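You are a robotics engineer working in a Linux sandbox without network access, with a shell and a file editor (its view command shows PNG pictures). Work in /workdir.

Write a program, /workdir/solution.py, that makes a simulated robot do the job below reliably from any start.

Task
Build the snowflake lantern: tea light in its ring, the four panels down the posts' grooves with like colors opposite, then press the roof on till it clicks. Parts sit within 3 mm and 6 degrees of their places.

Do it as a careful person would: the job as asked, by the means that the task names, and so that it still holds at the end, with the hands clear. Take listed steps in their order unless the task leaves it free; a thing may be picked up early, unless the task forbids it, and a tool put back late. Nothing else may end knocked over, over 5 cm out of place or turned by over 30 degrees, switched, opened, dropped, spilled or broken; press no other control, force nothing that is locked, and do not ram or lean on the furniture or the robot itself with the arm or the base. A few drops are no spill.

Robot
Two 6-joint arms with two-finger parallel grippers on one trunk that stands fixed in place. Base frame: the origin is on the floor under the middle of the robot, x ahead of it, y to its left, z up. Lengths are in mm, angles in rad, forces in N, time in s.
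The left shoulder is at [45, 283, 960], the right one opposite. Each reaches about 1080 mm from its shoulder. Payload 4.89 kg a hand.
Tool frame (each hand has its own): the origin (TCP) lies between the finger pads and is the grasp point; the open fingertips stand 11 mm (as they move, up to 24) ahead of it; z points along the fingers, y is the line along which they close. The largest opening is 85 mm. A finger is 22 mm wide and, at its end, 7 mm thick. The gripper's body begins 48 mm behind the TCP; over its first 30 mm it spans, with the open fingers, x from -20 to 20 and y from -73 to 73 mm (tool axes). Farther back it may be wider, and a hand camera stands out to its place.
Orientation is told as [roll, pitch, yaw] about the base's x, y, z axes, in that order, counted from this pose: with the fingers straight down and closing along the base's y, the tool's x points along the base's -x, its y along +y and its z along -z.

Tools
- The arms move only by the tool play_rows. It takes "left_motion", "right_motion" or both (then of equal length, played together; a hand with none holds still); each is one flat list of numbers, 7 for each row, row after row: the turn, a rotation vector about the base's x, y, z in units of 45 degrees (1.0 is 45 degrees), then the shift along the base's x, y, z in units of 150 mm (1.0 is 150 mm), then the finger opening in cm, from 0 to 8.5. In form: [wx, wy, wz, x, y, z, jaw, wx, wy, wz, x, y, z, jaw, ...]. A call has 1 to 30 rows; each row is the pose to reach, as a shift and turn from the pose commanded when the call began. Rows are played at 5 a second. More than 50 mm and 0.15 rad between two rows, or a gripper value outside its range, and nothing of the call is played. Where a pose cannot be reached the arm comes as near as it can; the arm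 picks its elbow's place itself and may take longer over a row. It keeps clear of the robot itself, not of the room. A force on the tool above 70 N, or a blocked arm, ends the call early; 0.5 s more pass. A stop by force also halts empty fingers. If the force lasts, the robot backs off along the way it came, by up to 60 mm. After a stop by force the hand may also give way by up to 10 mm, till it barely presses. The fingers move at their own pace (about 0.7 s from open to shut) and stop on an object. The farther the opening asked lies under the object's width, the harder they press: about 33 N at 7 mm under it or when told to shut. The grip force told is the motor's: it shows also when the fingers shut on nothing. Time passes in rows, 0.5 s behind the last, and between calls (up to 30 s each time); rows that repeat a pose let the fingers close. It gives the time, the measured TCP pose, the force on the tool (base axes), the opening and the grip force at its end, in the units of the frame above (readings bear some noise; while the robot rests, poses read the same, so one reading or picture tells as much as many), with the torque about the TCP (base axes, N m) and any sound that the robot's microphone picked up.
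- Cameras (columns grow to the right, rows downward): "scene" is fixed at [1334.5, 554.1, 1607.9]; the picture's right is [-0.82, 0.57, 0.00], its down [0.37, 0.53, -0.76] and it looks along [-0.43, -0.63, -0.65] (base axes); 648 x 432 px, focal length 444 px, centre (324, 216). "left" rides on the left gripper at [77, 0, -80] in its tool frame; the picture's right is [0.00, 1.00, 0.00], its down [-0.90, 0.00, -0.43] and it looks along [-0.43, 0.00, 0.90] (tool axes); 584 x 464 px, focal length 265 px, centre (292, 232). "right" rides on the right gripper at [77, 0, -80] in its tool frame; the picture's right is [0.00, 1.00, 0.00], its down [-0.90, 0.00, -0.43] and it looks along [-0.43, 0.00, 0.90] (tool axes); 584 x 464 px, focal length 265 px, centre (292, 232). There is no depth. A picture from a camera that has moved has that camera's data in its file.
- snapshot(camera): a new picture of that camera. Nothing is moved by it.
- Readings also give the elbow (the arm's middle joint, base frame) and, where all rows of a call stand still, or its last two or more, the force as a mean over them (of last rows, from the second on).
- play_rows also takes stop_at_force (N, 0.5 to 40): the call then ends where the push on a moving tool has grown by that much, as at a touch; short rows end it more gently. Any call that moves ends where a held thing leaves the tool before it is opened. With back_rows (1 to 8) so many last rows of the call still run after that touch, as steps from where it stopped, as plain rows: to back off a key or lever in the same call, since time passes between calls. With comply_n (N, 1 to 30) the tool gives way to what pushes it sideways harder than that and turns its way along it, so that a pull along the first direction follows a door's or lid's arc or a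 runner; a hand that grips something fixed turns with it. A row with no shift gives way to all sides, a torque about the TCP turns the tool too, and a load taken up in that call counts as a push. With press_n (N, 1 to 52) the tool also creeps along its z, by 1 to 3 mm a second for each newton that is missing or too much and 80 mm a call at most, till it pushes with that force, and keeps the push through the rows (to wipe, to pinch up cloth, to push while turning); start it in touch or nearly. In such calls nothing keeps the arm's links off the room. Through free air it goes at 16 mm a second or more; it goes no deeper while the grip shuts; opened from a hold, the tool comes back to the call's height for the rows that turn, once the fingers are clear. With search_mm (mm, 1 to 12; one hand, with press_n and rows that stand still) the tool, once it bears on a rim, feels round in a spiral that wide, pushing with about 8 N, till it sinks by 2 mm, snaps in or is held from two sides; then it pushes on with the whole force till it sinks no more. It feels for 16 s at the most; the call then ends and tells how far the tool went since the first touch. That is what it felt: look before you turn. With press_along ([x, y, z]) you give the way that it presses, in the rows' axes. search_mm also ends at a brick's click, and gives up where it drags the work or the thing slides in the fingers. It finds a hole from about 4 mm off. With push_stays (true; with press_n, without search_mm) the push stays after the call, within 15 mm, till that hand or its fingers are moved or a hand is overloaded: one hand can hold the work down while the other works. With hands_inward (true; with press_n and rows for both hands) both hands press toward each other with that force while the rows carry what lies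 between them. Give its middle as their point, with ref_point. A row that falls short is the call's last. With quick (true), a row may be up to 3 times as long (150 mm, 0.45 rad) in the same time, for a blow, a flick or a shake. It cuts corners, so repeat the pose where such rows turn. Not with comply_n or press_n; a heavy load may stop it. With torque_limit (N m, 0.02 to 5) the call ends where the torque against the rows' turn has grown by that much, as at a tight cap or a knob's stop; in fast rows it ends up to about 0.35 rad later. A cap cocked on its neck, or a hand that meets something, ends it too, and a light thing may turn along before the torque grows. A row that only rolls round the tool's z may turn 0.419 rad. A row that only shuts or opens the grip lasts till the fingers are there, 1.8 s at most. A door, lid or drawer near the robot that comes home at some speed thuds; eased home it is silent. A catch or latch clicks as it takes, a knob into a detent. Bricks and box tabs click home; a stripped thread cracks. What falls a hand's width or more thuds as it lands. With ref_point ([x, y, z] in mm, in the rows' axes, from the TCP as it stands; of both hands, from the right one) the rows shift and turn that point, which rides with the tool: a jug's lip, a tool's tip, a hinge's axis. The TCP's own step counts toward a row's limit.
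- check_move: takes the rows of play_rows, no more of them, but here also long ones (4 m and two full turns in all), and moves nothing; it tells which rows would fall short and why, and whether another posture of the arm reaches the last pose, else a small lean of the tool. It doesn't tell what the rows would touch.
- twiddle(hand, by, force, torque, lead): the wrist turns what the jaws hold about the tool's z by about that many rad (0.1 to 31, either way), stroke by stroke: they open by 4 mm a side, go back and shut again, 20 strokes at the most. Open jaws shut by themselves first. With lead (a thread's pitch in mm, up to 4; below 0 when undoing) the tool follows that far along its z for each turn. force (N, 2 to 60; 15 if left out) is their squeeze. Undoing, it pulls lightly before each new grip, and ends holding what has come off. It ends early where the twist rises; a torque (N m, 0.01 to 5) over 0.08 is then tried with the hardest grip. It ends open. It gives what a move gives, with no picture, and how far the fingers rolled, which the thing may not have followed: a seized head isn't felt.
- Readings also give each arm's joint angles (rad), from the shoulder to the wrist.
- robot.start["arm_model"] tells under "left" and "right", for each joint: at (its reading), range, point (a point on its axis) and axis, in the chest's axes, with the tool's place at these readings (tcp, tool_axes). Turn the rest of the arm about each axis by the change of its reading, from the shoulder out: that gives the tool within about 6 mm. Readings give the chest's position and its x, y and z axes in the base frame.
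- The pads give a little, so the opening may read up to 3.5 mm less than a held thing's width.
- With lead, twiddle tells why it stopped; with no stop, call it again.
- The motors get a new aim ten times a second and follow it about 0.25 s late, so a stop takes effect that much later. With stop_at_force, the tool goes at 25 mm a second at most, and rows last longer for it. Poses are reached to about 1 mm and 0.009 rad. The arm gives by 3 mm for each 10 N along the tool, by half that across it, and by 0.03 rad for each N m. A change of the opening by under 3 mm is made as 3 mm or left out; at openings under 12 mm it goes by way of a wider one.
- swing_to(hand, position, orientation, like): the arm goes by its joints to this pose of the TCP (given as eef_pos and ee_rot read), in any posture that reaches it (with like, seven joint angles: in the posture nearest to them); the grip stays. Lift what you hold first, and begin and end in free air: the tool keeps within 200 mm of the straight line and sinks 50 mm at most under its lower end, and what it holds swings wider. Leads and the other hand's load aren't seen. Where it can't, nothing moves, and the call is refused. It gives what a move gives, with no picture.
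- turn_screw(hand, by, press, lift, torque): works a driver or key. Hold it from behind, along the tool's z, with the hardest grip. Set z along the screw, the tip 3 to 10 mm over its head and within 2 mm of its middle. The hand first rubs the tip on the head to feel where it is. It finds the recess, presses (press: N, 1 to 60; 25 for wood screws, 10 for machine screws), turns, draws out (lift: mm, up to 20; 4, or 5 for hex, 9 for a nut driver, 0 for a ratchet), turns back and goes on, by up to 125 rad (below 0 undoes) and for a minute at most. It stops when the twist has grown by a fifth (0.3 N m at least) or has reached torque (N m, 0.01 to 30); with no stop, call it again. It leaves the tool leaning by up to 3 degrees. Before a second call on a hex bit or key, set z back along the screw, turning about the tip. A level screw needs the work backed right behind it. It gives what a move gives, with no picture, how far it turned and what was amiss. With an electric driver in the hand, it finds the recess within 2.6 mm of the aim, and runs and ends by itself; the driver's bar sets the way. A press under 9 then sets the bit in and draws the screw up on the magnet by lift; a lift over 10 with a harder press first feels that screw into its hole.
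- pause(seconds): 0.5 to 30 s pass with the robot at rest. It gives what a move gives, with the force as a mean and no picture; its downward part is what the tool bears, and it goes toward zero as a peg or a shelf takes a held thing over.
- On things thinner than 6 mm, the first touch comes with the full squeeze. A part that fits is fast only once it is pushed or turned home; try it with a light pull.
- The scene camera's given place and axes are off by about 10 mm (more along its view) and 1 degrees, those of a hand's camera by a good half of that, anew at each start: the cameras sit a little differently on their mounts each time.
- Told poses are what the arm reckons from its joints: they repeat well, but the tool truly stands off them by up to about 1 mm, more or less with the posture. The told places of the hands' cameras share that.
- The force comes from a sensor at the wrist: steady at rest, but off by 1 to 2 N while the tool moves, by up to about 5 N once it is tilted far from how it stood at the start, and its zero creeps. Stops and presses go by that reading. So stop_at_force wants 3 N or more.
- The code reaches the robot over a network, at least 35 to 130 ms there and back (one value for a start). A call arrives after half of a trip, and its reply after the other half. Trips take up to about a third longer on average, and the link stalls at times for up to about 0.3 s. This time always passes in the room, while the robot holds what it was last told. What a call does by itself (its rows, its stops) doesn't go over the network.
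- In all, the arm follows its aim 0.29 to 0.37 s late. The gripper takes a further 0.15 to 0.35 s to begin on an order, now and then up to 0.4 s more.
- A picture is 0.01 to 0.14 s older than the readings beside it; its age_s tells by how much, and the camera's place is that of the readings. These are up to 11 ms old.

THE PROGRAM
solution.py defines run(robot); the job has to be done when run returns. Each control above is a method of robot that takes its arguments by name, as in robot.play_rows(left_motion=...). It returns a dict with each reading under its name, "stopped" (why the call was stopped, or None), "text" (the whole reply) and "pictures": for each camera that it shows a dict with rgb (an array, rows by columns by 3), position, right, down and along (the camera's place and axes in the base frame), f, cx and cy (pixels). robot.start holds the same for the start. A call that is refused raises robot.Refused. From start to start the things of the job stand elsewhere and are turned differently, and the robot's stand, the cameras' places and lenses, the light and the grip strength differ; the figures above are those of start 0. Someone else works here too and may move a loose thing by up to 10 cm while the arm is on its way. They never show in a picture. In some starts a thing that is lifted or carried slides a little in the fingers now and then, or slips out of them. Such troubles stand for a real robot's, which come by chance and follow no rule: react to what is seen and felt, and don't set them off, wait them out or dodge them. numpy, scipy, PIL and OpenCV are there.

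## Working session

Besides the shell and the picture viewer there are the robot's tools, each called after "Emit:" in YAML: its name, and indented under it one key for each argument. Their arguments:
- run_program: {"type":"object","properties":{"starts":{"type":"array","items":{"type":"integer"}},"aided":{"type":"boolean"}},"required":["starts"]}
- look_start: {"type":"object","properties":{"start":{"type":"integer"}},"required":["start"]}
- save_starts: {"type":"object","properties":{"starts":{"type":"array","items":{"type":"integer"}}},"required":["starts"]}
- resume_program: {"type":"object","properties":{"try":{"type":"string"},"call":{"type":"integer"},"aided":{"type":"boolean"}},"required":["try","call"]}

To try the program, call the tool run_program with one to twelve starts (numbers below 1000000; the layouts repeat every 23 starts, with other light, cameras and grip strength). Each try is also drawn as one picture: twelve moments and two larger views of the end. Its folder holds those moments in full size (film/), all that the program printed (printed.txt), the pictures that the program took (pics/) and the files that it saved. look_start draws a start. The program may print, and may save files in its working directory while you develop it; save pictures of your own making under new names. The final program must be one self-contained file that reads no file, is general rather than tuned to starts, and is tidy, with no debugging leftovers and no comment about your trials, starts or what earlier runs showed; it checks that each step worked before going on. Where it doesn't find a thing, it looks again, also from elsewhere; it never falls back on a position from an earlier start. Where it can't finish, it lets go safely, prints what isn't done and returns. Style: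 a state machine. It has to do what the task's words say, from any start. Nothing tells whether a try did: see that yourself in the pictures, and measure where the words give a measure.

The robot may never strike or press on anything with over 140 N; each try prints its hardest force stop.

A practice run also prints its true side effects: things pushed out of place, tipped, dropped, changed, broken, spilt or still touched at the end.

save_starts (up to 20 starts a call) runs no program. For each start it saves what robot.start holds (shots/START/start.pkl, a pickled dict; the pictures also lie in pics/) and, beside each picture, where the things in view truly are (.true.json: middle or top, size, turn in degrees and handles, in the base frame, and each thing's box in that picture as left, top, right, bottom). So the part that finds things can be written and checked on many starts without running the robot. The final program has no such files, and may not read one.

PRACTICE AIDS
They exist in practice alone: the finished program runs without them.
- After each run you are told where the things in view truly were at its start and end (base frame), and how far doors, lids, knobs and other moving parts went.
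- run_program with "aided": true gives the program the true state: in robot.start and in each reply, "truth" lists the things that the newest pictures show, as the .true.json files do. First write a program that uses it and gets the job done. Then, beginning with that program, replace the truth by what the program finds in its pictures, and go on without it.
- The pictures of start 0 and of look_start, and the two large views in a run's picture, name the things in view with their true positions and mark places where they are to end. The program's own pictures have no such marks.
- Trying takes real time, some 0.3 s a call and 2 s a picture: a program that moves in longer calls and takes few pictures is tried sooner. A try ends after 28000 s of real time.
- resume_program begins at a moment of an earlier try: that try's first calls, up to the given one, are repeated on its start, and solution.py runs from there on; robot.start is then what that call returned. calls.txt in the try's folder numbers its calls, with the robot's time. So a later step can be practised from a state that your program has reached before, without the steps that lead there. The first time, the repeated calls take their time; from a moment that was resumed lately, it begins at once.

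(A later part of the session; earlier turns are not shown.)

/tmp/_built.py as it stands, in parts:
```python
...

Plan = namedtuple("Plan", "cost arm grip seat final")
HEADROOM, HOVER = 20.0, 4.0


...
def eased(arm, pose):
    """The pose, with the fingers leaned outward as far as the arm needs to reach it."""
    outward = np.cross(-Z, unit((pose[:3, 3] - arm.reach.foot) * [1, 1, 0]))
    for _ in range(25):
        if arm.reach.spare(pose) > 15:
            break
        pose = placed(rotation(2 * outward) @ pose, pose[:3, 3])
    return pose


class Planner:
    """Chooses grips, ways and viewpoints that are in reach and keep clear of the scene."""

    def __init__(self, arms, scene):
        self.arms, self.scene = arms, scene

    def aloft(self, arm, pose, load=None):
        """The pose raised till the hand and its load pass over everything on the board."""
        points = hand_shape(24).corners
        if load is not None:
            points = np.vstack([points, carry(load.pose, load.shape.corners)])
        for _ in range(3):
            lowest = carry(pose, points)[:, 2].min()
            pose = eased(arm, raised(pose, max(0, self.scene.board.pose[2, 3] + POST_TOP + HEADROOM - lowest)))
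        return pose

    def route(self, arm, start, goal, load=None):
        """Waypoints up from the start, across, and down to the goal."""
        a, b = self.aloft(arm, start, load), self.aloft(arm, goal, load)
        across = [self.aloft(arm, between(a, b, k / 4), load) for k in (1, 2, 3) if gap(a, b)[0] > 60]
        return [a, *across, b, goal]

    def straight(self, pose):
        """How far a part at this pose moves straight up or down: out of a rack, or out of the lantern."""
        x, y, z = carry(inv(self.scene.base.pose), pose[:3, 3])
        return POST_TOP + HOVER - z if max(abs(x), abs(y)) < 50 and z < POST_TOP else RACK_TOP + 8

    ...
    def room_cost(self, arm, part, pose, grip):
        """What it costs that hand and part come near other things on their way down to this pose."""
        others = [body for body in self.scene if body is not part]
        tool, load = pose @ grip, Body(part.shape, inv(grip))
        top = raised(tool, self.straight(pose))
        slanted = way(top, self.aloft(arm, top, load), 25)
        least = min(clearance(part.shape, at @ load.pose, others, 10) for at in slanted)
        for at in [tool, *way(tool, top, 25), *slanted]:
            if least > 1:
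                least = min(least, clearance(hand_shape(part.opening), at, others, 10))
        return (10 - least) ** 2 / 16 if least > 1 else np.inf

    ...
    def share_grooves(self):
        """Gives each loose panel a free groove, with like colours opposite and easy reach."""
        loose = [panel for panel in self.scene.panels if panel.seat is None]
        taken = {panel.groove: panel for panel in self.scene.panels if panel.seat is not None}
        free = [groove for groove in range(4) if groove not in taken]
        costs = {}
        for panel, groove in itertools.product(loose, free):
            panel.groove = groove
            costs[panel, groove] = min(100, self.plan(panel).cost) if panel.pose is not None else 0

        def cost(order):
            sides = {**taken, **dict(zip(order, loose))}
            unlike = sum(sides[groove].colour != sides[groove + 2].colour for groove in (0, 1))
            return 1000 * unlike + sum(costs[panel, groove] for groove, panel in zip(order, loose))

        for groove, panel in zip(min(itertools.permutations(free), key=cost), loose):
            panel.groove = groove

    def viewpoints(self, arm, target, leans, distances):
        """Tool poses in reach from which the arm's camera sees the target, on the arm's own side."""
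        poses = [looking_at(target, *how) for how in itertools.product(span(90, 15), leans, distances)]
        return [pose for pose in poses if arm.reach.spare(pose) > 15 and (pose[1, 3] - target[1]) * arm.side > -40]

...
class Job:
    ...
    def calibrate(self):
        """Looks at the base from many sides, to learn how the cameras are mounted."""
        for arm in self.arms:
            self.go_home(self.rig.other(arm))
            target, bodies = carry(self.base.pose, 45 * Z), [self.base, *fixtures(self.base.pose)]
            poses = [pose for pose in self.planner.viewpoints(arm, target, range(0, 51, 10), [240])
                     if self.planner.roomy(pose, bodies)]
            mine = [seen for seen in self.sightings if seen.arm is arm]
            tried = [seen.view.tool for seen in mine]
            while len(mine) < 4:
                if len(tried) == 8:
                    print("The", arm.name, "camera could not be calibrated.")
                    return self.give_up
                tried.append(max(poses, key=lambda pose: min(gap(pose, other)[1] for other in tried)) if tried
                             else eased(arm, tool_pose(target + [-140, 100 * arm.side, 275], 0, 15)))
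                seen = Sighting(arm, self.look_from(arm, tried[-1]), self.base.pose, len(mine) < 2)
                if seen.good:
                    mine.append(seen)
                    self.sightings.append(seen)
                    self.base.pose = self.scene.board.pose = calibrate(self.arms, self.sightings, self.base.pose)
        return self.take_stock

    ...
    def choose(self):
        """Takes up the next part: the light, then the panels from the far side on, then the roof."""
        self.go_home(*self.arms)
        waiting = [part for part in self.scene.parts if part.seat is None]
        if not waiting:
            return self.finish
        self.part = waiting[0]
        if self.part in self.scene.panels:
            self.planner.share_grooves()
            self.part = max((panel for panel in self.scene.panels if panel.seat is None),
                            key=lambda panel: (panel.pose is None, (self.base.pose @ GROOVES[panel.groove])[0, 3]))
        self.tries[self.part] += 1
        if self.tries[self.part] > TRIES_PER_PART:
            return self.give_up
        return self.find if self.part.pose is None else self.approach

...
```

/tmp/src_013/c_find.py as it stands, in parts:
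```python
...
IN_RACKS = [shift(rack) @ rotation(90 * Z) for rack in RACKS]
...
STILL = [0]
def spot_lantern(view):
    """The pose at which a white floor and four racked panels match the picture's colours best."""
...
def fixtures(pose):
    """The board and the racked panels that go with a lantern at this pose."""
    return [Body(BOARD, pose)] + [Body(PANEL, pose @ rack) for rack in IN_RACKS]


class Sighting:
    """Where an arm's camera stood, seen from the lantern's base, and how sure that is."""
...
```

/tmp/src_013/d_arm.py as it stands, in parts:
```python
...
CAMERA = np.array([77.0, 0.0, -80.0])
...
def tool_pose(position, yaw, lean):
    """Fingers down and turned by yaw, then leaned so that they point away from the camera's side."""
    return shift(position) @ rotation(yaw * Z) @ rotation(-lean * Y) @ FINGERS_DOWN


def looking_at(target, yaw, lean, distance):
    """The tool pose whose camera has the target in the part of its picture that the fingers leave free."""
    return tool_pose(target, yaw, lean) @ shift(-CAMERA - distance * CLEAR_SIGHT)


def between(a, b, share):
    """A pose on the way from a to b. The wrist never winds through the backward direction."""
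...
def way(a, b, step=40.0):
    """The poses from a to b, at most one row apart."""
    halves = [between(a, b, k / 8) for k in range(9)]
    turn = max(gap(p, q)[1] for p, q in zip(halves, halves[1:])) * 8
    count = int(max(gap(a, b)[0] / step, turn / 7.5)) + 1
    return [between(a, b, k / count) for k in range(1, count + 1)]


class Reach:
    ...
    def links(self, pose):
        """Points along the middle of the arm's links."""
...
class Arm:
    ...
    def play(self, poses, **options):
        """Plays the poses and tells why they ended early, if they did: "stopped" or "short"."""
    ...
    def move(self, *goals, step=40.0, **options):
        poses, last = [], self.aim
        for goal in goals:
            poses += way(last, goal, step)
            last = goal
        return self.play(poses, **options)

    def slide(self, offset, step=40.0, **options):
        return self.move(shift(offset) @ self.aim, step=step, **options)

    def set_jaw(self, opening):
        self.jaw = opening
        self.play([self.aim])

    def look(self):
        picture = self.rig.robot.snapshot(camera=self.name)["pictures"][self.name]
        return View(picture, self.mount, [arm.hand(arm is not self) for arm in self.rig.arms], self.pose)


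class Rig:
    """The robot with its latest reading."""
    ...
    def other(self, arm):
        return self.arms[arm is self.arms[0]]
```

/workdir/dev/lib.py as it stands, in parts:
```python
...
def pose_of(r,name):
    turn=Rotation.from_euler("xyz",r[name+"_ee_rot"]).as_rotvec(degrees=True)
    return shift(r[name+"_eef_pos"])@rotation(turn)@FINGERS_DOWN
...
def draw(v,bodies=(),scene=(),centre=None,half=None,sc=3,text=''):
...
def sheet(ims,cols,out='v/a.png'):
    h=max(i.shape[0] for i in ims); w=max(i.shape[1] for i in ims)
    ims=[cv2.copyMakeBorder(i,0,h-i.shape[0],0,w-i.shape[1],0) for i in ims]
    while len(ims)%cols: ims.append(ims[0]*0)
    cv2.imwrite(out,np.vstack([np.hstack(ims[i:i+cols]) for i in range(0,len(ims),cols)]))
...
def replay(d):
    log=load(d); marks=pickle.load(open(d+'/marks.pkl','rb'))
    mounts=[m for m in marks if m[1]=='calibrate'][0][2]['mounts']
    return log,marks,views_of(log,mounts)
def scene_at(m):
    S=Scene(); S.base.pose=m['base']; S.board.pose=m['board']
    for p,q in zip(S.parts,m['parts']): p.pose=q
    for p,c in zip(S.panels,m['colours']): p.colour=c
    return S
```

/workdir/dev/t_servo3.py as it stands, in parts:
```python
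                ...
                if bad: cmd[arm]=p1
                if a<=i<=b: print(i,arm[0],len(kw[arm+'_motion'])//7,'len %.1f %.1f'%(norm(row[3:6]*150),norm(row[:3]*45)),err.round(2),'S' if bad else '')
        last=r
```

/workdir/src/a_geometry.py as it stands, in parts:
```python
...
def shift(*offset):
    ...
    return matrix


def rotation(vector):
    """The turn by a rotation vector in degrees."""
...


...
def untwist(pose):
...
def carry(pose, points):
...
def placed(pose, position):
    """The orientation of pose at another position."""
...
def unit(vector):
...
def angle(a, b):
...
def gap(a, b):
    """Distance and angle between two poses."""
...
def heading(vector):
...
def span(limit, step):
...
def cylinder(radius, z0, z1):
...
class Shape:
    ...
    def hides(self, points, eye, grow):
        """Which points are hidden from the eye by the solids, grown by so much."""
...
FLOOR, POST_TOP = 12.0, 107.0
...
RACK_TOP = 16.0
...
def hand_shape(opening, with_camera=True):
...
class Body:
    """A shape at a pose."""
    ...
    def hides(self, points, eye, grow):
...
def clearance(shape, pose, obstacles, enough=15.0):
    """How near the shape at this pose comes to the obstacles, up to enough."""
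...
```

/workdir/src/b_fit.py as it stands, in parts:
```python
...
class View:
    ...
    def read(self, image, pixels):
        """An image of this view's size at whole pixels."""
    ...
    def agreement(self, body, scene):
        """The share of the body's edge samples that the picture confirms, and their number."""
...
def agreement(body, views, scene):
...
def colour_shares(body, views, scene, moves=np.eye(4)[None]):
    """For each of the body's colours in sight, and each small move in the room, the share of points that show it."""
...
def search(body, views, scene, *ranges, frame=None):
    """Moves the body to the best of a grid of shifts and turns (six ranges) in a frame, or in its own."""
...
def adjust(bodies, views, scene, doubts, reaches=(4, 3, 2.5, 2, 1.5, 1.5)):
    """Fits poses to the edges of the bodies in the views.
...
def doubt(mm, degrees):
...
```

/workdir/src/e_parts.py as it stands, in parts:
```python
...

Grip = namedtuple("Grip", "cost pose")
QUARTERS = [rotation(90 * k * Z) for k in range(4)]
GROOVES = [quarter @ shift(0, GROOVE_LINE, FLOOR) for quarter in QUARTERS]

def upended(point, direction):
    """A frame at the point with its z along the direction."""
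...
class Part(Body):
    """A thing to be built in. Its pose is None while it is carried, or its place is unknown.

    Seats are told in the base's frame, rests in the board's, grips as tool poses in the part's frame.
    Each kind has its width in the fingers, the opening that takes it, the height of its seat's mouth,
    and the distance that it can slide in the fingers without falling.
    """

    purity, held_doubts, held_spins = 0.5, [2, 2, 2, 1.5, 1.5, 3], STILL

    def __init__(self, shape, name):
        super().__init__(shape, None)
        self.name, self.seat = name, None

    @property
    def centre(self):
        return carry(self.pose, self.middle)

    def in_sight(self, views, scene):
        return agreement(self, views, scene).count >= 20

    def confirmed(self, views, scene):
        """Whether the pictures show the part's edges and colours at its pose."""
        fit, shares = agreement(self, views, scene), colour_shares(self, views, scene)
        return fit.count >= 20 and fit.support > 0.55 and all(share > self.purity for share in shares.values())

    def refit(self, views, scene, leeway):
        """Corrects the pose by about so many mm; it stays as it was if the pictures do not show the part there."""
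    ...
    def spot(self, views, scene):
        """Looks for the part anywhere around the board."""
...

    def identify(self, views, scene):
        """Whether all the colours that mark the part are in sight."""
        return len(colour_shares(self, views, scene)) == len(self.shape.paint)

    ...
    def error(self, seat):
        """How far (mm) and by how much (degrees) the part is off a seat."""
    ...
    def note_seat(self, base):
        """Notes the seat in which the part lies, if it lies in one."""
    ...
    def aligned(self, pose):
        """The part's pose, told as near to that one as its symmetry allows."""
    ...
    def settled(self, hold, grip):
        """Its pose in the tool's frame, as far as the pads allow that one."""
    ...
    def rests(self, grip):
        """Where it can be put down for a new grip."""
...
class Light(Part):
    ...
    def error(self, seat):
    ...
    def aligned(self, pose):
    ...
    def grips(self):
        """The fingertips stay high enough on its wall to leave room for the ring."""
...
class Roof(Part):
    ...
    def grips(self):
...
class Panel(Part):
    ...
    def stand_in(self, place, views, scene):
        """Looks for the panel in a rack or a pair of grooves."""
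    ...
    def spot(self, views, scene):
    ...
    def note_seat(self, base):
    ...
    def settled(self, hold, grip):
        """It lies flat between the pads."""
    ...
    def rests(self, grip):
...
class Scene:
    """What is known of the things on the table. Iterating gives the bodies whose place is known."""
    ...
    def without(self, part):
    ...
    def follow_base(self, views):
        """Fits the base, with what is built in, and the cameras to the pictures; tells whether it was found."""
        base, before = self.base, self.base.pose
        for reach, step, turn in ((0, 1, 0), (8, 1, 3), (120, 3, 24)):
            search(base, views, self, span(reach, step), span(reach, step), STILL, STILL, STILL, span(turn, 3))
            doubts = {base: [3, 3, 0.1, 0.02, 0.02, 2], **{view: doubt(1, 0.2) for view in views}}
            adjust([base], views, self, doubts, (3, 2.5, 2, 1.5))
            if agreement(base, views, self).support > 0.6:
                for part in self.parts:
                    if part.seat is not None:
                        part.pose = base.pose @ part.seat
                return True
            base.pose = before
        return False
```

```bash
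cd /workdir; cat > src/f_plan.py <<'EOF'


# ---------------------------------------------------------------- planning

Plan = namedtuple("Plan", "cost arm grip seat final")
HEADROOM, HOVER = 20.0, 4.0


def raised(pose, height):
    return shift(height * Z) @ pose


def eased(arm, pose):
    """The pose, with the fingers leaned outward as far as the arm needs to reach it."""
    outward = np.cross(-Z, unit((pose[:3, 3] - arm.reach.foot) * [1, 1, 0]))
    for _ in range(25):
        if arm.reach.spare(pose) > 15:
            break
        pose = placed(rotation(2 * outward) @ pose, pose[:3, 3])
    return pose


def hidden_share(points, eye, bodies):
    return np.any([body.hides(points, eye, 0) for body in bodies], axis=0).mean()


class Planner:
    """Chooses grips, ways and viewpoints that are in reach and keep clear of the scene.

    A load is a part with its pose in the tool's frame.
    """

    def __init__(self, arms, scene):
        self.arms, self.scene = arms, scene

    def aloft(self, arm, pose, load=None):
        """The pose raised till the hand and its load pass over everything on the board."""
        top = self.scene.top
        for _ in range(3):
            spare = carry(pose, hand_shape(24).corners)[:, 2].min() - top - HEADROOM
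            if load:
                part, hold = load
                spare = min(spare, carry(pose @ hold, part.shape.corners)[:, 2].min() - top - part.headroom)
            pose = eased(arm, raised(pose, max(0, -spare)))
        return pose

    def route(self, arm, start, goal, load=None):
        """Waypoints up from the start, across, and down to the goal."""
        a, b = self.aloft(arm, start, load), self.aloft(arm, goal, load)
        across = [self.aloft(arm, between(a, b, k / 4), load) for k in (1, 2, 3) if gap(a, b)[0] > 60]
        return [a, *across, b, goal]

    def straight(self, pose):
        """How far a part at this pose moves straight up or down: out of a rack, or out of the lantern."""
        x, y, z = carry(inv(self.scene.base.pose), pose[:3, 3])
        return POST_TOP + HOVER - z if max(abs(x), abs(y)) < 50 and z < POST_TOP else RACK_TOP + 8

    def reach_cost(self, arm, pose, grip):
        tool = pose @ grip
        spare = min(arm.reach.spare(tool), arm.reach.spare(raised(tool, self.straight(pose))))
        if spare < 4 or angle(tool[:3, 2], -Z) > 50:
            return np.inf
        return max(0, 32 - spare) ** 2 / 120 + (heading(-tool[:3, 0]) / 90) ** 4 / 4

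    def room_cost(self, arm, part, pose, grip):
        """What it costs that hand and part come near other things on their way down to this pose."""
        others, tool, hold = self.scene.without(part), pose @ grip, inv(grip)
        top = raised(tool, self.straight(pose))
        slanted = way(top, self.aloft(arm, top, (part, hold)), 25)
        least = min(clearance(part.shape, at @ hold, others, 10) for at in slanted)
        for at in [tool, *way(tool, top, 25), *slanted]:
            if least > 1:
                least = min(least, clearance(hand_shape(part.opening), at, others, 10))
        return (10 - least) ** 2 / 16 if least > 1 else np.inf

    def plan(self, part, final=True):
        """The best arm, grip and seat for the part, or with final false, a place to put it down. None if none."""
        options, frame = [], (self.scene.base if final else self.scene.board).pose
        for arm, grip in itertools.product(self.arms, part.grips()):
            cost = grip.cost + self.reach_cost(arm, part.pose, grip.pose)
            for seat in (part.seats if final else part.rests)(grip.pose) if cost < np.inf else ():
                options.append(Plan(cost + self.reach_cost(arm, frame @ seat, grip.pose), arm, grip.pose, seat, final))
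        best, least, at_start = None, np.inf, {}
        for option in sorted(options, key=lambda option: option.cost):
            if option.cost >= least:
                break
            key = option.arm, id(option.grip)
            if key not in at_start:
                at_start[key] = self.room_cost(option.arm, part, part.pose, option.grip)
            cost = option.cost + at_start[key]
            if cost < least:
                cost += self.room_cost(option.arm, part, frame @ option.seat, option.grip)
            if cost < least:
                best, least = option._replace(cost=cost), cost
        return best

    def share_grooves(self):
        """Gives each loose panel a free groove, with like colours opposite and easy reach."""
        loose = [panel for panel in self.scene.panels if panel.seat is None]
        taken = {panel.groove: panel for panel in self.scene.panels if panel.seat is not None}
        free = [groove for groove in range(4) if groove not in taken]
        costs = {}
        for panel, groove in itertools.product(loose, free):
            panel.groove = groove
            plan = panel.pose is not None and self.plan(panel)
            costs[panel, groove] = plan.cost if plan else 100

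        def cost(order):
            sides = {**taken, **dict(zip(order, loose))}
            unlike = sum(sides[groove].colour != sides[groove + 2].colour for groove in (0, 1))
            return 1000 * unlike + sum(costs[panel, groove] for groove, panel in zip(order, loose))

        for groove, panel in zip(min(itertools.permutations(free), key=cost), loose):
            panel.groove = groove

    def viewpoints(self, arm, target, leans, distances):
        """Tool poses in reach from which the arm's camera sees the target, on the arm's own side."""
        poses = [looking_at(target, *how) for how in itertools.product(span(90, 15), leans, distances)]
        return [pose for pose in poses if arm.reach.spare(pose) > 15 and (pose[1, 3] - target[1]) * arm.side > -40]

    def roomy(self, pose, bodies):
        return clearance(hand_shape(85), pose, bodies, 30) >= 30

    def vantage(self, part, target, distance, earlier):
        """An arm and a pose that would show the part at the target, from another side than the earlier eyes."""
        around, others = target + cylinder(20, 0, 20), self.scene.without(part)

        def merit(option):
            eye = carry(option[1], CAMERA)
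            novelty = min([40] + [angle(eye - target, other - target) for other in earlier]) / 40
            return novelty - hidden_share(around, eye, others) - abs(angle(eye - target, Z) - 35) / 100

        options = [(arm, self.aloft(arm, pose)) for arm in self.arms
                   for pose in self.viewpoints(arm, target, (0, 15, 30, 45), [distance])]
        return max(options, key=merit, default=(self.arms[0], self.arms[0].home))

    def lookout(self, helper, plan, part, earlier):
        """A pose, unlike the earlier ones, from which the helper sees the part enter its seat."""
        seat = self.scene.base.pose @ plan.seat
        entering = raised(seat, part.mouth - plan.seat[2, 3])
        tools = [eased(plan.arm, raised(seat @ plan.grip, rise))
                 for rise in np.linspace(0, POST_TOP + part.headroom - plan.seat[2, 3], 3)]
        others, hands = self.scene.without(part), [Body(hand_shape(part.opening), tool) for tool in tools]
        target, points = entering[:3, 3], carry(entering, part.shape.edges[:, :3])

        def merit(pose):
            eye = carry(pose, CAMERA)
            clear = (1 - hidden_share(points, eye, others)) * abs(unit(target - eye) @ tools[0][:3, 1])
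            return clear - norm(target - eye) / 1500 - sum(gap(pose, other)[1] < 20 for other in earlier)

        def apart(poses, working):
            return min(cdist(helper.reach.links(pose), plan.arm.reach.links(tool)).min()
                       for pose in poses for tool in working) > 150

        for pose in sorted(self.viewpoints(helper, target, (20, 35, 50, 60), (200, 250, 300)), key=merit)[::-1]:
            if apart([pose], tools) and self.roomy(pose, others + hands) and \
                    apart(self.route(helper, helper.home, pose), tools[-1:]):
                return pose
        return helper.home
EOF
cat > src/g_job.py <<'EOF'


# ---------------------------------------------------------------- the job

SURVEY_PLACES = [(680, 60, 1130), (680, 220, 1130), (600, -100, 1180), (760, 120, 1180)]
SEARCH_PLACES = [(0, 170), (0, -170), (0, 0), (-120, 170), (-120, -170), (120, 170), (120, -170)]
TRIES_PER_PART = 14
NUDGES = [(0, 0), (0, 0), (0, 0), (0, 0.8), (0, -0.8), (0.8, 0), (-0.8, 0)]


class Job:
    """The state machine. Each state is a method that returns the next one."""

    def __init__(self, robot):
        self.rig, self.scene = Rig(robot), Scene()
        self.arms, self.base = self.rig.arms, self.scene.base
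        self.planner = Planner(self.arms, self.scene)
        self.sightings = []
        self.part = self.plan = None
        self.hold = None  # the part's pose in the tool's frame, while it is held
        self.origin = None  # where it was taken from
        self.eyes, self.lookouts = [], []  # from where it was looked for, and from where it was watched
        self.tries, self.misses = Counter(), 0

    def run(self):
        state = self.survey
        while state:
            try:
                state = state()
            except self.rig.robot.Refused as refusal:
                print("A move was refused:", refusal)
                state = None if state == self.give_up else self.give_up

    # ------------------------------------------------------------ what the states share

    @property
    def arm(self):
        return self.plan.arm

    @property
    def helper(self):
        return self.rig.other(self.plan.arm)

    @property
    def holding(self):
        return self.part.width - min(6, 0.5 * self.part.width) < self.arm.opening < self.part.width + 3

    @property
    def load(self):
        return self.part, self.hold

    @property
    def seat(self):
        return (self.base if self.plan.final else self.scene.board).pose @ self.plan.seat

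    @property
    def mouth(self):
        """How far over its seat the part begins to enter it."""
        return self.part.mouth - self.plan.seat[2, 3] if self.plan.final else self.planner.straight(self.seat) - HOVER

    @property
    def height(self):
        """How high the held part is over its seat."""
        return (self.arm.pose @ self.hold)[2, 3] - self.seat[2, 3]

    def travel(self, arm, goal, load=None):
        """Moves a hand over everything to the goal, and tells whether it arrived."""
        return not arm.move(*self.planner.route(arm, arm.pose, goal, load))

    def go_home(self, *arms):
        for arm in arms:
            if gap(arm.pose, arm.home)[0] > 20:
                self.travel(arm, arm.home)

    def look_from(self, arm, pose):
        self.go_home(self.rig.other(arm))
        arm.jaw = 85.0
        self.travel(arm, pose)
        return arm.look()

    def look_at(self, target, distance):
        """A picture of the target from a new side."""
        view = self.look_from(*self.planner.vantage(self.part, target, distance, self.eyes))
        self.eyes.append(view.eye)
        return view

    def over(self, margin):
        """The planned grip, drawn back between the fingers till their tips are so far over the part."""
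        tool = self.part.pose @ self.plan.grip
        up = unit(Z - tool[2, 1] * tool[:3, 1])
        tips = carry(tool, hand_shape(self.part.opening).corners) @ up
        return shift(up * ((carry(self.part.pose, self.part.shape.corners) @ up).max() - tips.min() + margin)) @ tool

    def withdraw(self):
        """Opens the working hand and takes it straight up."""
        self.arm.set_jaw(self.part.opening)
        top = raised(self.arm.pose, max(55, self.planner.straight(self.arm.pose @ self.hold)))
        self.arm.move(eased(self.arm, top), self.planner.aloft(self.arm, top))
        self.hold = None

    def measure(self):
        """Finds with both cameras how the part sits in the hand, as seen from the lantern."""
        part, tool, scene = self.part, self.arm.pose, self.scene
        hold = part.settled(self.hold, self.plan.grip)
        part.pose = tool @ hold
        views = [self.arm.look(), self.helper.look()]
        camera = views[0].pose
        found = scene.follow_base(views) and part.find_in_hand(views, scene, views[0].pose @ inv(camera) @ tool, hold)
        if found:
            self.hold = inv(tool) @ part.aligned(tool @ hold)
        part.pose = None
        return found

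    def offset(self, goal):
        """How far aside the corners of the held part's foot are from where they would be at the goal."""
        foot = self.part.shape.corners[self.part.shape.corners[:, 2] == 0]
        return np.abs(carry(inv(goal) @ self.arm.pose @ self.hold, foot) - foot)[:, :2].max()

    def steer(self, goal):
        """Brings the held part to a pose, as closely as the arm can."""
        for attempt in range(12):
            if self.arm.move(goal @ inv(self.hold), step=12) or not self.holding:
                return False
            if self.offset(goal) < 0.3 + 0.03 * attempt:
                break
        return self.offset(goal) < 2

    def lower(self, height, step, force):
        """Lowers the held part to that height, and tells whether something stopped it before."""
        return self.height > height and bool(self.arm.slide((height - self.height) * Z, step, stop_at_force=force))

    def lift_out(self):
        """Raises the held part straight out of its seat, and on till it is over everything."""
        rise = max(0, self.planner.straight(self.arm.pose @ self.hold))
        if not self.arm.slide(rise * Z, step=6) or self.holding:
            self.arm.move(self.planner.aloft(self.arm, self.arm.aim, self.load))

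    def aim_back(self):
        """Makes the place from which the part was taken its seat."""
        self.plan = self.plan._replace(seat=inv(self.scene.board.pose) @ self.origin, final=False)
        self.misses = 0

    # ------------------------------------------------------------ states

    def survey(self):
        """Finds the lantern on its board."""
        for (x, y, z), arm in itertools.product(SURVEY_PLACES, self.arms):
            arm.move(tool_pose([x, y * arm.side, z], 0, 15))
            view = arm.look()
            guess = spot_lantern(view)
            seen = guess is not None and Sighting(arm, view, guess, True)
            if seen and seen.good:
                self.sightings = [seen]
                self.base.pose = self.scene.board.pose = calibrate(self.arms, self.sightings, guess)
                return self.calibrate
            arm.move(arm.home)
        print("The lantern's base was not found.")
        return self.give_up

    def calibrate(self):
        """Looks at the base from many sides, to learn how the cameras are mounted."""
        for arm in self.arms:
            target, bodies = carry(self.base.pose, 45 * Z), [self.base, *fixtures(self.base.pose)]
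            poses = [pose for pose in self.planner.viewpoints(arm, target, range(0, 51, 10), [240])
                     if self.planner.roomy(pose, bodies)]
            mine = [seen for seen in self.sightings if seen.arm is arm]
            tried = [seen.view.tool for seen in mine]
            while len(mine) < 4:
                if len(tried) == 8:
                    print("The", arm.name, "camera could not be calibrated.")
                    return self.give_up
                tried.append(max(poses, key=lambda pose: min(gap(pose, other)[1] for other in tried)) if tried
                             else eased(arm, tool_pose(target + [-140, 100 * arm.side, 275], 0, 15)))
                seen = Sighting(arm, self.look_from(arm, tried[-1]), self.base.pose, len(mine) < 2)
                if seen.good:
                    mine.append(seen)
                    self.sightings.append(seen)
                    self.base.pose = self.scene.board.pose = calibrate(self.arms, self.sightings, self.base.pose)
        return self.take_stock

    def take_stock(self):
        """Finds the parts in the pictures taken so far."""
        scene, views = self.scene, [seen.view for seen in self.sightings]
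        for panel, rack in zip(scene.panels, IN_RACKS):
            panel.pose = scene.board.pose @ rack
        for panel in scene.panels:
            panel.stand_in(panel.pose, views, scene)
        for part in (scene.roof, scene.light):
            part.spot(views, scene)
        return self.choose

    def choose(self):
        """Takes up the next part: the light, then the panels from the far side on, then the roof."""
        waiting = [part for part in self.scene.parts if part.seat is None]
        if not waiting:
            return self.finish
        unseen = [part for part in waiting if part.pose is None and not self.tries[part]]
        self.part = (unseen or waiting)[0]
        if not unseen and self.part in self.scene.panels:
            self.planner.share_grooves()
            self.part = max((panel for panel in self.scene.panels if panel.seat is None),
                            key=lambda panel: (panel.pose is None, (self.base.pose @ GROOVES[panel.groove])[0, 3]))
        self.tries[self.part] += 1
        if self.tries[self.part] > TRIES_PER_PART:
            return self.give_up
        return self.find if self.part.pose is None else self.approach

    def find(self):
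        """Looks for the part where it was last, and then all over the board."""
        part, board = self.part, self.scene.board.pose
        places = [carry(inv(board), part.last)[:2]] * 2 if part.last is not None else []
        for x, y in places + SEARCH_PLACES:
            if part.spot([self.look_at(carry(board, [x, y, 20]), 300)], self.scene):
                return self.inspect
        print("The", part.name, "was not found.")
        self.tries[part] += 3
        return self.choose

    def inspect(self):
        """Makes sure of the part's pose with two pictures from different sides."""
        part, scene = self.part, self.scene
        self.eyes = self.eyes[-1:]
        views = [self.look_at(part.centre, 230) for _ in range(2)]
        if norm(part.centre - self.base.pose[:3, 3]) < 140:
            scene.follow_base(views)
        if (part.refit(views, scene, 4) and part.identify(views, scene)) or part.spot(views, scene):
            part.note_seat(self.base)
        return self.choose

    def approach(self):
        """Brings a hand over the part, and checks there that the part is where it was seen."""
        part, before = self.part, self.part.pose
        self.plan = self.planner.plan(part) or self.planner.plan(part, final=False)
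        if not self.plan:
            print("No hand can take the", part.name, "where it seems to lie.")
            part.forget()
            return self.choose
        self.go_home(self.helper)
        self.arm.jaw = part.opening
        self.travel(self.arm, eased(self.arm, self.over(25)))
        views = [self.arm.look()]
        found_here_again = part.last is not None and norm(part.last - part.centre) < 3
        if part.in_sight(views, self.scene) and not part.refit(views, self.scene, 1) and not found_here_again:
            part.forget()
            return self.choose
        part.pose = part.aligned(before)
        return self.grasp

    def grasp(self):
        part, arm = self.part, self.arm
        goal = part.pose @ self.plan.grip
        self.hold, self.origin = inv(self.plan.grip), part.pose
        self.eyes, self.lookouts, self.misses = [], [], 0
        arm.move(self.over(4), step=15)
        if arm.move(goal, step=4, stop_at_force=5):
            return self.lost
        arm.move(goal)
        self.hold, part.pose = inv(arm.pose) @ part.pose, None
        arm.set_jaw(0.0)
        return self.transport if self.holding else self.lost

    def transport(self):
        """Lifts the part and takes it over its seat."""
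        self.lift_out()
        if self.holding:
            self.travel(self.arm, self.planner.aloft(self.arm, self.seat @ self.plan.grip, self.load), self.load)
        if not self.holding:
            return self.lost
        return self.watch if self.plan.final else self.align

    def watch(self):
        """Brings the other hand to a new place from which it sees the part enter its seat."""
        self.go_home(self.helper)
        self.lookouts.append(self.planner.lookout(self.helper, self.plan, self.part, self.lookouts))
        self.helper.jaw = 85.0
        self.travel(self.helper, self.lookouts[-1])
        return self.align

    def align(self):
        """Measures and corrects till the part is right over the mouth of its seat."""
        for _ in range(5):
            if not self.holding or (self.plan.final and not self.measure()):
                break
            seat = self.seat @ shift(*NUDGES[self.misses], 0)
            goal, entry = raised(seat, self.mouth + HOVER), self.planner.straight(seat)
            if self.offset(goal) < 0.7 and abs(self.height - self.mouth - HOVER) < 2:
                return self.insert
            if self.height > entry + 2:
                self.arm.move(raised(seat, entry) @ inv(self.hold), step=12)
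            if not self.steer(goal):
                break
        return self.back_off

    def insert(self):
        """Feels the part into the mouth of its seat, and lowers it till it rests."""
        touched = self.lower(max(self.mouth - 7, -3), 0.8, 4) or self.lower(5, 4, 10)
        if not touched:
            self.lower(-5, 0.8, 4)
        if not self.holding or self.height > 4.5:
            return self.back_off
        return self.press if self.part is self.scene.roof and self.plan.final else self.release

    def back_off(self):
        """Takes the part out again for another try; after too many, it is put back for a new grip."""
        if not self.holding:
            return self.lost
        self.misses += 1
        if self.misses == len(NUDGES) and not self.plan.final:
            self.lower(-5, 2, 4)
            return self.release
        if self.misses == len(NUDGES):
            self.lift_out()
            self.go_home(self.helper)
            self.aim_back()
            return self.transport
        if self.plan.final and self.misses % 2 == 0:
            self.lift_out()
            return self.watch
        self.arm.slide(max(0, self.mouth + HOVER + 2 - self.height) * Z, step=5)
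        return self.align

    def press(self):
        """Presses the roof down till it clicks."""
        self.rig.clicked = False
        for force in (28, 38, 48):
            self.arm.play([self.arm.aim] * 12, press_n=force, press_along=[0, 0, -1])
            if self.rig.clicked:
                return self.release
        return self.back_off

    def release(self):
        """Lets go, and checks with both cameras that the part has stayed in its seat."""
        part = self.part
        part.pose = self.seat
        self.withdraw()
        views = [arm.look() for arm in self.arms]
        if self.plan.final and self.scene.follow_base(views):
            part.pose = self.seat
        if part.refit(views, self.scene, 1):
            part.note_seat(self.base)
        else:
            part.forget()
        self.go_home(self.helper, self.arm)
        return self.choose

    def lost(self):
        """The hand is empty where it should hold the part."""
        self.part.pose = self.arm.pose @ self.hold
        self.part.forget()
        self.withdraw()
        self.go_home(self.helper, self.arm)
        return self.choose

    def finish(self):
        self.go_home(*self.arms)
        print("The lantern is built.")

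    def give_up(self):
        """Puts back what is held, takes the hands away and tells what is left."""
        if self.hold is not None:
            self.lift_out()
            self.go_home(self.helper)
            self.aim_back()
            if self.holding and self.travel(self.arm, raised(self.seat, self.mouth) @ inv(self.hold), self.load):
                self.lower(-5, 1, 4)
            self.withdraw()
        if self.base.pose is not None:
            self.go_home(*self.arms)
        print("Not built in:", ", ".join(part.name for part in self.scene.parts if part.seat is None))


def run(robot):
    Job(robot).run()
EOF
python3 - <<'EOF'
import re
p='/workdir/src/e_parts.py'; s=open(p).read()
s=s.replace('''    Each kind has its width in the fingers, the opening that takes it, the height of its seat's mouth,
    and the distance that it can slide in the fingers without falling.
''','''    Each kind has its width in the fingers, the opening that takes it, the height of its seat's mouth,
    and the distance that it can slide in the fingers without falling.
''')
s=s.replace('''        self.name, self.seat = name, None

    @property
    def centre(self):
        return carry(self.pose, self.middle)
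''','''        self.name, self.seat = name, None
        self.last = None  # where its middle was when its place was last known

    @property
    def centre(self):
        return carry(self.pose, self.middle)

    @property
    def headroom(self):
        """How far over other things it is carried."""
        return max(HEADROOM, self.slack)

    def forget(self):
        self.last, self.pose = self.centre, None
''')
s=s.replace('''    def identify(self, views, scene):
        """Whether all the colours that mark the part are in sight."""''','''    def find_in_hand(self, views, scene, pads, hold):
        """Fits the part and the cameras to the pictures; it may have slid and turned between the pads."""
        self.pose = pads @ hold
        flat = upended(carry(pads, 10 * Z), unit(Z - pads[2, 1] * pads[:3, 1]))
        flat = flat @ rotation(heading((inv(flat) @ pads)[:3, 0]) * Z)
        for sideways, upward, turn, step in ((12, self.slack, 21, 3), (3, 3, 3, 1)):
            search(self, views, scene, span(sideways, step), STILL, span(upward, step), STILL, span(turn, step), STILL,
                   frame=flat)
        search(self, views, scene, *[STILL] * 5, self.held_spins)
        doubts = {self: self.held_doubts, **{view: doubt(1, 0.2) for view in views}}
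        adjust([scene.base, self], views, scene, doubts, (3, 2.5, 2, 1.5, 1.5))
        return self.confirmed(views, scene)

    def identify(self, views, scene):
        """Whether all the colours that mark the part are in sight."""''')
s=s.replace('''Grip = namedtuple("Grip", "cost pose")
''','''Grip = namedtuple("Grip", "cost pose")
HEADROOM, HOVER = 20.0, 4.0
''')
s=s.replace('''            if agreement(base, views, self).support > 0.6:
''','''            fit = agreement(base, views, self)
            if fit.support > 0.6 and fit.count >= 30:
''')
open(p,'w').write(s)
p='/workdir/src/f_plan.py'; s=open(p).read()
s=s.replace('HEADROOM, HOVER = 20.0, 4.0\n','')
open(p,'w').write(s)
EOF
cat > dev/rec.py <<'EOF'


# ---- development recorder
import pickle as _pk, time as _time
np.set_printoptions(precision=1,suppress=True,linewidth=200)
_T=open('trace.txt','w')
def _p(*a): print(*a,file=_T,flush=True)
class _Rec:
    def __init__(s, robot):
        s._r=robot; s.start=robot.start; s.Refused=robot.Refused; s.log=[('start',{},robot.start)]; s.t=0; s.truth=robot.start.get('truth')
    def __getattr__(s,n):
        f=getattr(s._r,n)
        def call(**kw):
            try: r=f(**kw)
            except s.Refused as e:
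                s.log.append((n,kw,('refused',str(e)))); _p('  REFUSED',n,e); raise
            s.t=r.get('t') or s.t
            q=dict(r); q['pictures']={c:{**p,'rgb':cv2.imencode('.png',np.asarray(p['rgb']))[1]} for c,p in (r.get('pictures') or {}).items()}
            s.log.append((n,kw,q))
            if 'out of reach' in r.get('text',''): _p('     [call %d]'%(len(s.log)-1),[v for k,v in r.items() if 'out of reach' in k])
            if r.get('stopped') or r.get('heard'): _p('     [call %d] %s | %s'%(len(s.log)-1,str(r.get('stopped'))[:90],r.get('heard')))
            return r
        return call
_S=[]
def _where(p): return (p.name,None if p.pose is None else (p.centre.round(),round(angle(Z,p.pose[:3,2]))))
def _mark(self,name):
    rec=self.rig.robot
    rec.marks.append((len(rec.log),name,{'base':self.base.pose,'board':self.scene.board.pose,'parts':[p.pose for p in self.scene.parts],'seats':[p.seat for p in self.scene.parts],'hold':self.hold,'plan':self.plan and (self.plan.arm.name,self.plan.grip,self.plan.seat),'part':self.part and self.scene.parts.index(self.part),'mounts':{a.name:a.mount for a in self.arms},'colours':[p.colour for p in self.scene.panels]}))
def _wrap(name,state):
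    f=getattr(Job,name)
    def g(self,*a,**k):
        rec=self.rig.robot
        if state:
            _S.append(name); _p('%s #%d t=%.0f %s'%(name.upper(),len(rec.log),rec.t,self.part.name if self.part else ''))
        if name=='measure': _mark(self,'pre_measure')
        r=f(self,*a,**k)
        _mark(self,name)
        if name=='calibrate' and self.base.pose is not None: _p('   base',untwist(self.base.pose),[untwist(a.mount) for a in self.arms],len(self.sightings))
        if name=='take_stock': _p('  ',[_where(p) for p in self.scene.parts])
        if name in('find','inspect'): _p('  ',_where(self.part),'seated' if self.part.seat is not None else '')
        if name=='approach' and self.plan: _p('   plan',self.plan.arm.name,'c%.1f'%self.plan.cost,'lean%.0f'%angle(self.plan.grip[:3,2],-Z),'z%.0f'%self.plan.grip[2,3],'final' if self.plan.final else 'rest',self.plan.seat[:2,3],_where(self.part))
        if name=='grasp': _p('   width %.1f force'%self.arm.opening,self.arm.force)
        if name=='measure': _p('   measure',r,'hold-plan',untwist(self.plan.grip@self.hold),'base',untwist(self.base.pose)[[0,1,5]])
        if name=='steer': _p('   steer',r,'#%d off %.2f'%(len(rec.log),self.offset(a[0])),untwist(inv(self.seat)@self.arm.pose@self.hold))
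        if name=='lower': _p('   lower %.1f'%a[0],r,'h=%.1f'%self.height,self.arm.force)
        if name=='travel' and not r: _p('   travel fell short',a[0].name,gap(a[0].pose,a[1]))
        if name=='watch': _p('   eye',carry(inv(self.base.pose)@self.helper.pose,CAMERA),'w %.1f'%self.arm.opening)
        if name=='release': _p('   seat',self.part.seat is not None,None if self.part.pose is None else untwist(inv(self.seat)@self.part.pose))
        return r
    setattr(Job,name,g)
for _n in 'survey calibrate take_stock choose find inspect approach grasp transport watch align insert back_off press release lost finish give_up'.split(): _wrap(_n,True)
for _n in 'measure steer lower travel'.split(): _wrap(_n,False)
def _cf(self,views,scene,_f=Part.confirmed):
    r=_f(self,views,scene); _p('      conf',self.name,r,' '.join('%.2f/%d'%v.agreement(self,scene) for v in views[:4]),{c:round(float(s[0]),2) for c,s in colour_shares(self,views,scene).items()}); return r
Part.confirmed=_cf
def _fb(self,views,_f=Scene.follow_base):
    r=_f(self,views); _p('      base',r,'%.2f/%d'%agreement(self.base,views,self)); return r
Scene.follow_base=_fb
_run=run
def run(robot):
    rec=_Rec(robot); rec.marks=[]
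    try: _run(rec)
    finally:
        _pk.dump(rec.log,open('log.pkl','wb')); _pk.dump(rec.marks,open('marks.pkl','wb'))
        print('t=%.0f calls=%d'%(rec.t,len(rec.log)),{k:_S.count(k) for k in ('find','approach','back_off','lost') if _S.count(k)})
EOF
cat > dev/t_replay.py <<'EOF'
import sys; sys.path.insert(0,'dev')
from lib import *
# replays the perception steps of old logs with the present code
def sh(p,vs,S): return '%.2f/%d'%agreement(p,vs,S)+str({c[:2]:round(float(s[0]),2) for c,s in colour_shares(p,vs,S).items()}).replace("'",'').replace(' ','')
for d in sys.argv[1:]:
    log,marks,views=replay('runs/'+d); print('==',d)
    for i,(k,name,m) in enumerate(marks):
        prev=marks[i-1][2]
        if name=='take_stock':
            S=scene_at(m); vs=[]
            for v in views:
                if v.i<k:
                    s=Sighting(None,v,S.base.pose,False)
                    if s.good: v.pose=S.base.pose@s.camera; vs.append(v)
            old=[p.pose for p in S.parts]; t0=time.time()
            for p in S.parts: p.pose=None
            for p,r in zip(S.panels,IN_RACKS): p.pose=S.board.pose@r
            for p in S.panels: p.stand_in(p.pose,vs,S)
            for p in (S.roof,S.light): p.spot(vs,S)
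            print(' stock %.0fs'%(time.time()-t0),*[(p.name[:1]+' NONE') if p.pose is None else '%s %s %s |'%(p.name[:1],'new' if o is None else '%.1f'%p.error(o)[0],sh(p,vs,S)) for p,o in zip(S.parts,old)])
        if name=='approach' and m['plan'] and m['plan'][0]:
            S=scene_at(prev); p=S.parts[m['part']]; vs=[v for v in views if v.i==k-1]
            if p.pose is None or not vs: continue
            ok=p.refit(vs,S,1); print('  appr #%d'%k,p.name[:1],ok,sh(p,vs,S),end='')
        if name=='measure':
            S=scene_at(m); p=S.parts[m['part']]; vs=[v for v in views if k-2<=v.i<k]; old=p.pose
            tool=pose_of(vs[0].reading,m['plan'][0]); hold=p.settled(prev['hold'],m['plan'][1]); p.pose=tool@hold; cam=vs[0].pose; t0=time.time()
            ok=S.follow_base(vs) and p.find_in_hand(vs,S,vs[0].pose@inv(cam)@tool,hold)
            e=p.error(tool@m['hold'])
            if not ok or e[0]>0.6 or (e[1]>1): print('  MEAS #%d'%k,ok,'%.1f %.1f'%e,sh(p,vs,S),end='')
            else: print('  ok',sh(p,vs,S),end='')
        if name=='release':
            S=scene_at(m); p=S.parts[m['part']]; vs=[v for v in views if v.i<k][-2:]; p.pose=S.base.pose@m['plan'][2]
            b=S.follow_base(vs); p.pose=S.base.pose@m['plan'][2]; ok=p.refit(vs,S,1); p.note_seat(S.base)
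            print('  rel',b,ok,p.seat is not None,sh(p,vs,S))
EOF
time python3 dev/t_replay.py 013_start114 013_start121
```

```text
== 013_start114
 stock 2s t 0.0 0.90/252{ye:1.0,cr:0.89} | g 0.0 0.95/390{pa:0.92} | r 0.0 0.92/412{pa:0.99} | r 0.5 0.86/260{pa:0.91} | g 0.4 0.85/253{pa:0.81} | r 0.0 0.85/761{ye:0.97} |
  appr #22 t True 0.97/63{ye:1.0,cr:0.92}  appr #35 t True 0.99/88{ye:1.0,cr:0.92}  MEAS #44 True 0.7 2.3 0.92/109{ye:1.0,cr:0.83}  ok 0.91/111{ye:1.0,cr:0.86}  rel True True True 0.77/175{ye:1.0,cr:1.0}
  appr #59 p True 1.00/38{}  ok 0.99/112{pa:1.0}  ok 0.99/113{pa:1.0}  ok 1.00/116{pa:1.0}  ok 0.98/116{pa:1.0}  rel True True True 1.00/62{pa:0.89}
  appr #98 p True 1.00/44{}  MEAS #107 False 0.3 0.3 0.15/135{pa:0.5}  MEAS #110 False 0.3 0.3 0.11/123{pa:0.47}  MEAS #113 False 0.3 0.3 0.12/135{pa:0.5}  MEAS #116 False 0.3 0.3 0.21/130{pa:0.53}  MEAS #119 False 0.3 0.3 0.21/135{pa:0.5}  MEAS #122 False 0.3 0.3 0.25/135{pa:0.47}  MEAS #125 False 0.3 0.3 0.18/135{pa:0.47}== 013_start121
 stock 1s t 0.0 0.95/519{ye:1.0,cr:0.94} | g 0.1 0.94/329{pa:0.96} | r 0.1 0.88/295{pa:1.0} | r 0.4 0.81/230{pa:0.86} | g 2.4 0.76/238{pa:0.95} | r 0.0 0.94/616{ye:0.99} |
  appr #22 t True 0.99/88{ye:1.0,cr:1.0}  ok 0.87/108{ye:1.0,cr:0.83}  MEAS #41 False 10.2 19.1 0.48/111{ye:1.0,cr:0.8}  rel True True True 0.83/174{ye:1.0,cr:1.0}
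  appr #51 p True 0.75/44{}  ok 0.98/119{pa:1.0}  ok 1.00/119{pa:1.0}  rel True True True 1.00/64{pa:0.97}
  appr #76 p True 1.00/44{}  ok 1.00/120{pa:1.0}  ok 1.00/120{pa:1.0}  rel True True True 0.95/64{pa:0.94}
  appr #108 p True 0.89/45{}  ok 0.99/119{pa:1.0}  ok 1.00/119{pa:1.0}  rel True True True 0.96/46{pa:0.93}
  appr #136 p True 0.95/44{}  MEAS #145 True 8.2 0.2 0.97/119{pa:1.0}  MEAS #150 True 10.4 0.2 0.98/114{pa:1.0}  MEAS #159 True 14.4 0.3 0.96/112{pa:1.0}  MEAS #163 True 17.3 0.1 0.97/111{pa:1.0}  MEAS #170 True 11.7 0.2 1.00/107{pa:0.97}  MEAS #180 True 12.1 0.2 0.97/113{pa:1.0}  MEAS #186 True 15.2 0.3 0.97/110{pa:1.0}  MEAS #190 True 8.1 0.2 0.97/107{pa:1.0}  MEAS #199 True 10.6 0.2 0.98/114{pa:1.0}  MEAS #207 True 13.8 0.2 0.97/110{pa:1.0}  MEAS #213 True 15.0 0.2 0.99/110{pa:1.0}  MEAS #217 True 9.0 0.1 0.97/108{pa:1.0}  MEAS #224 True 11.0 0.2 1.00/113{pa:1.0}  MEAS #229 True 12.6 0.3 0.96/113{pa:1.0}  MEAS #233 True 15.8 0.3 0.95/110{pa:1.0}  MEAS #238 True 10.2 0.3 0.96/107{pa:1.0}  MEAS #241 True 13.5 0.3 0.95/113{pa:1.0}  MEAS #245 True 15.7 0.3 0.98/111{pa:1.0}  MEAS #254 True 16.8 0.3 0.99/110{pa:1.0}  MEAS #259 True 16.3 0.1 0.92/107{pa:1.0}  MEAS #264 True 4.4 6.2 0.95/108{pa:1.0}  ok 0.99/118{pa:1.0}  ok 0.97/118{pa:1.0}  rel True True True 0.97/68{pa:1.0}
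  appr #287 r True 0.97/123{ye:1.0}  ok 0.90/156{ye:0.95}  ok 0.90/156{ye:0.98}  rel True True True 0.85/227{ye:0.98}
real	0m33.239s
user	0m31.858s
sys	0m1.491s
```

```bash
cd /workdir; sed -i 's/c\[:2\]:round/c[:3]:round/' dev/t_replay.py; cat > dev/t_meas.py <<'EOF'
import sys; sys.path.insert(0,'dev')
from lib import *
d=sys.argv[1]; log,marks,views=replay('runs/'+d); ims=[]
for K in map(int,sys.argv[2:]):
  for i,(k,name,m) in enumerate(marks):
    if name=='measure' and k==K:
        prev=marks[i-1][2]
        S=scene_at(m); p=S.parts[m['part']]; vs=[v for v in views if k-2<=v.i<k]
        tool=pose_of(vs[0].reading,m['plan'][0]); hold=p.settled(prev['hold'],m['plan'][1]); p.pose=tool@hold; cam=vs[0].pose
        b=S.follow_base(vs); ok=p.find_in_hand(vs,S,vs[0].pose@inv(cam)@tool,hold)
        print(K,b,ok,untwist(m['plan'][1]@inv(tool)@p.pose),agreement(S.base,vs,S),[v.agreement(p,S) for v in vs])
        ims+=[draw(v,[p,S.base],S,p.centre,130,2,'%d %s'%(v.i,v.cam)) for v in vs]
sheet(ims,2)
EOF
python3 dev/t_meas.py 013_start114 107; cp v/a.png v/b.png;  python3 dev/t_meas.py 013_start121 41; python3 -c "
import cv2,numpy as np
cv2.imwrite('v/a.png',np.vstack([cv2.imread('v/b.png'),cv2.imread('v/a.png')]))"
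```

```text
107 False False [  8.17   1.75 -21.75   0.26  -4.25  -0.13] Fit(support=0.23299319727891157, count=588) [Fit(support=0.45454545454545453, count=33), Fit(support=0.4069767441860465, count=86)]
41 True False [ -3.01  -0.83 -10.55  -4.74  18.72   0.05] Fit(support=0.8635477582846004, count=513) [Fit(support=0.4492753623188406, count=69), Fit(support=0.5238095238095238, count=42)]
```

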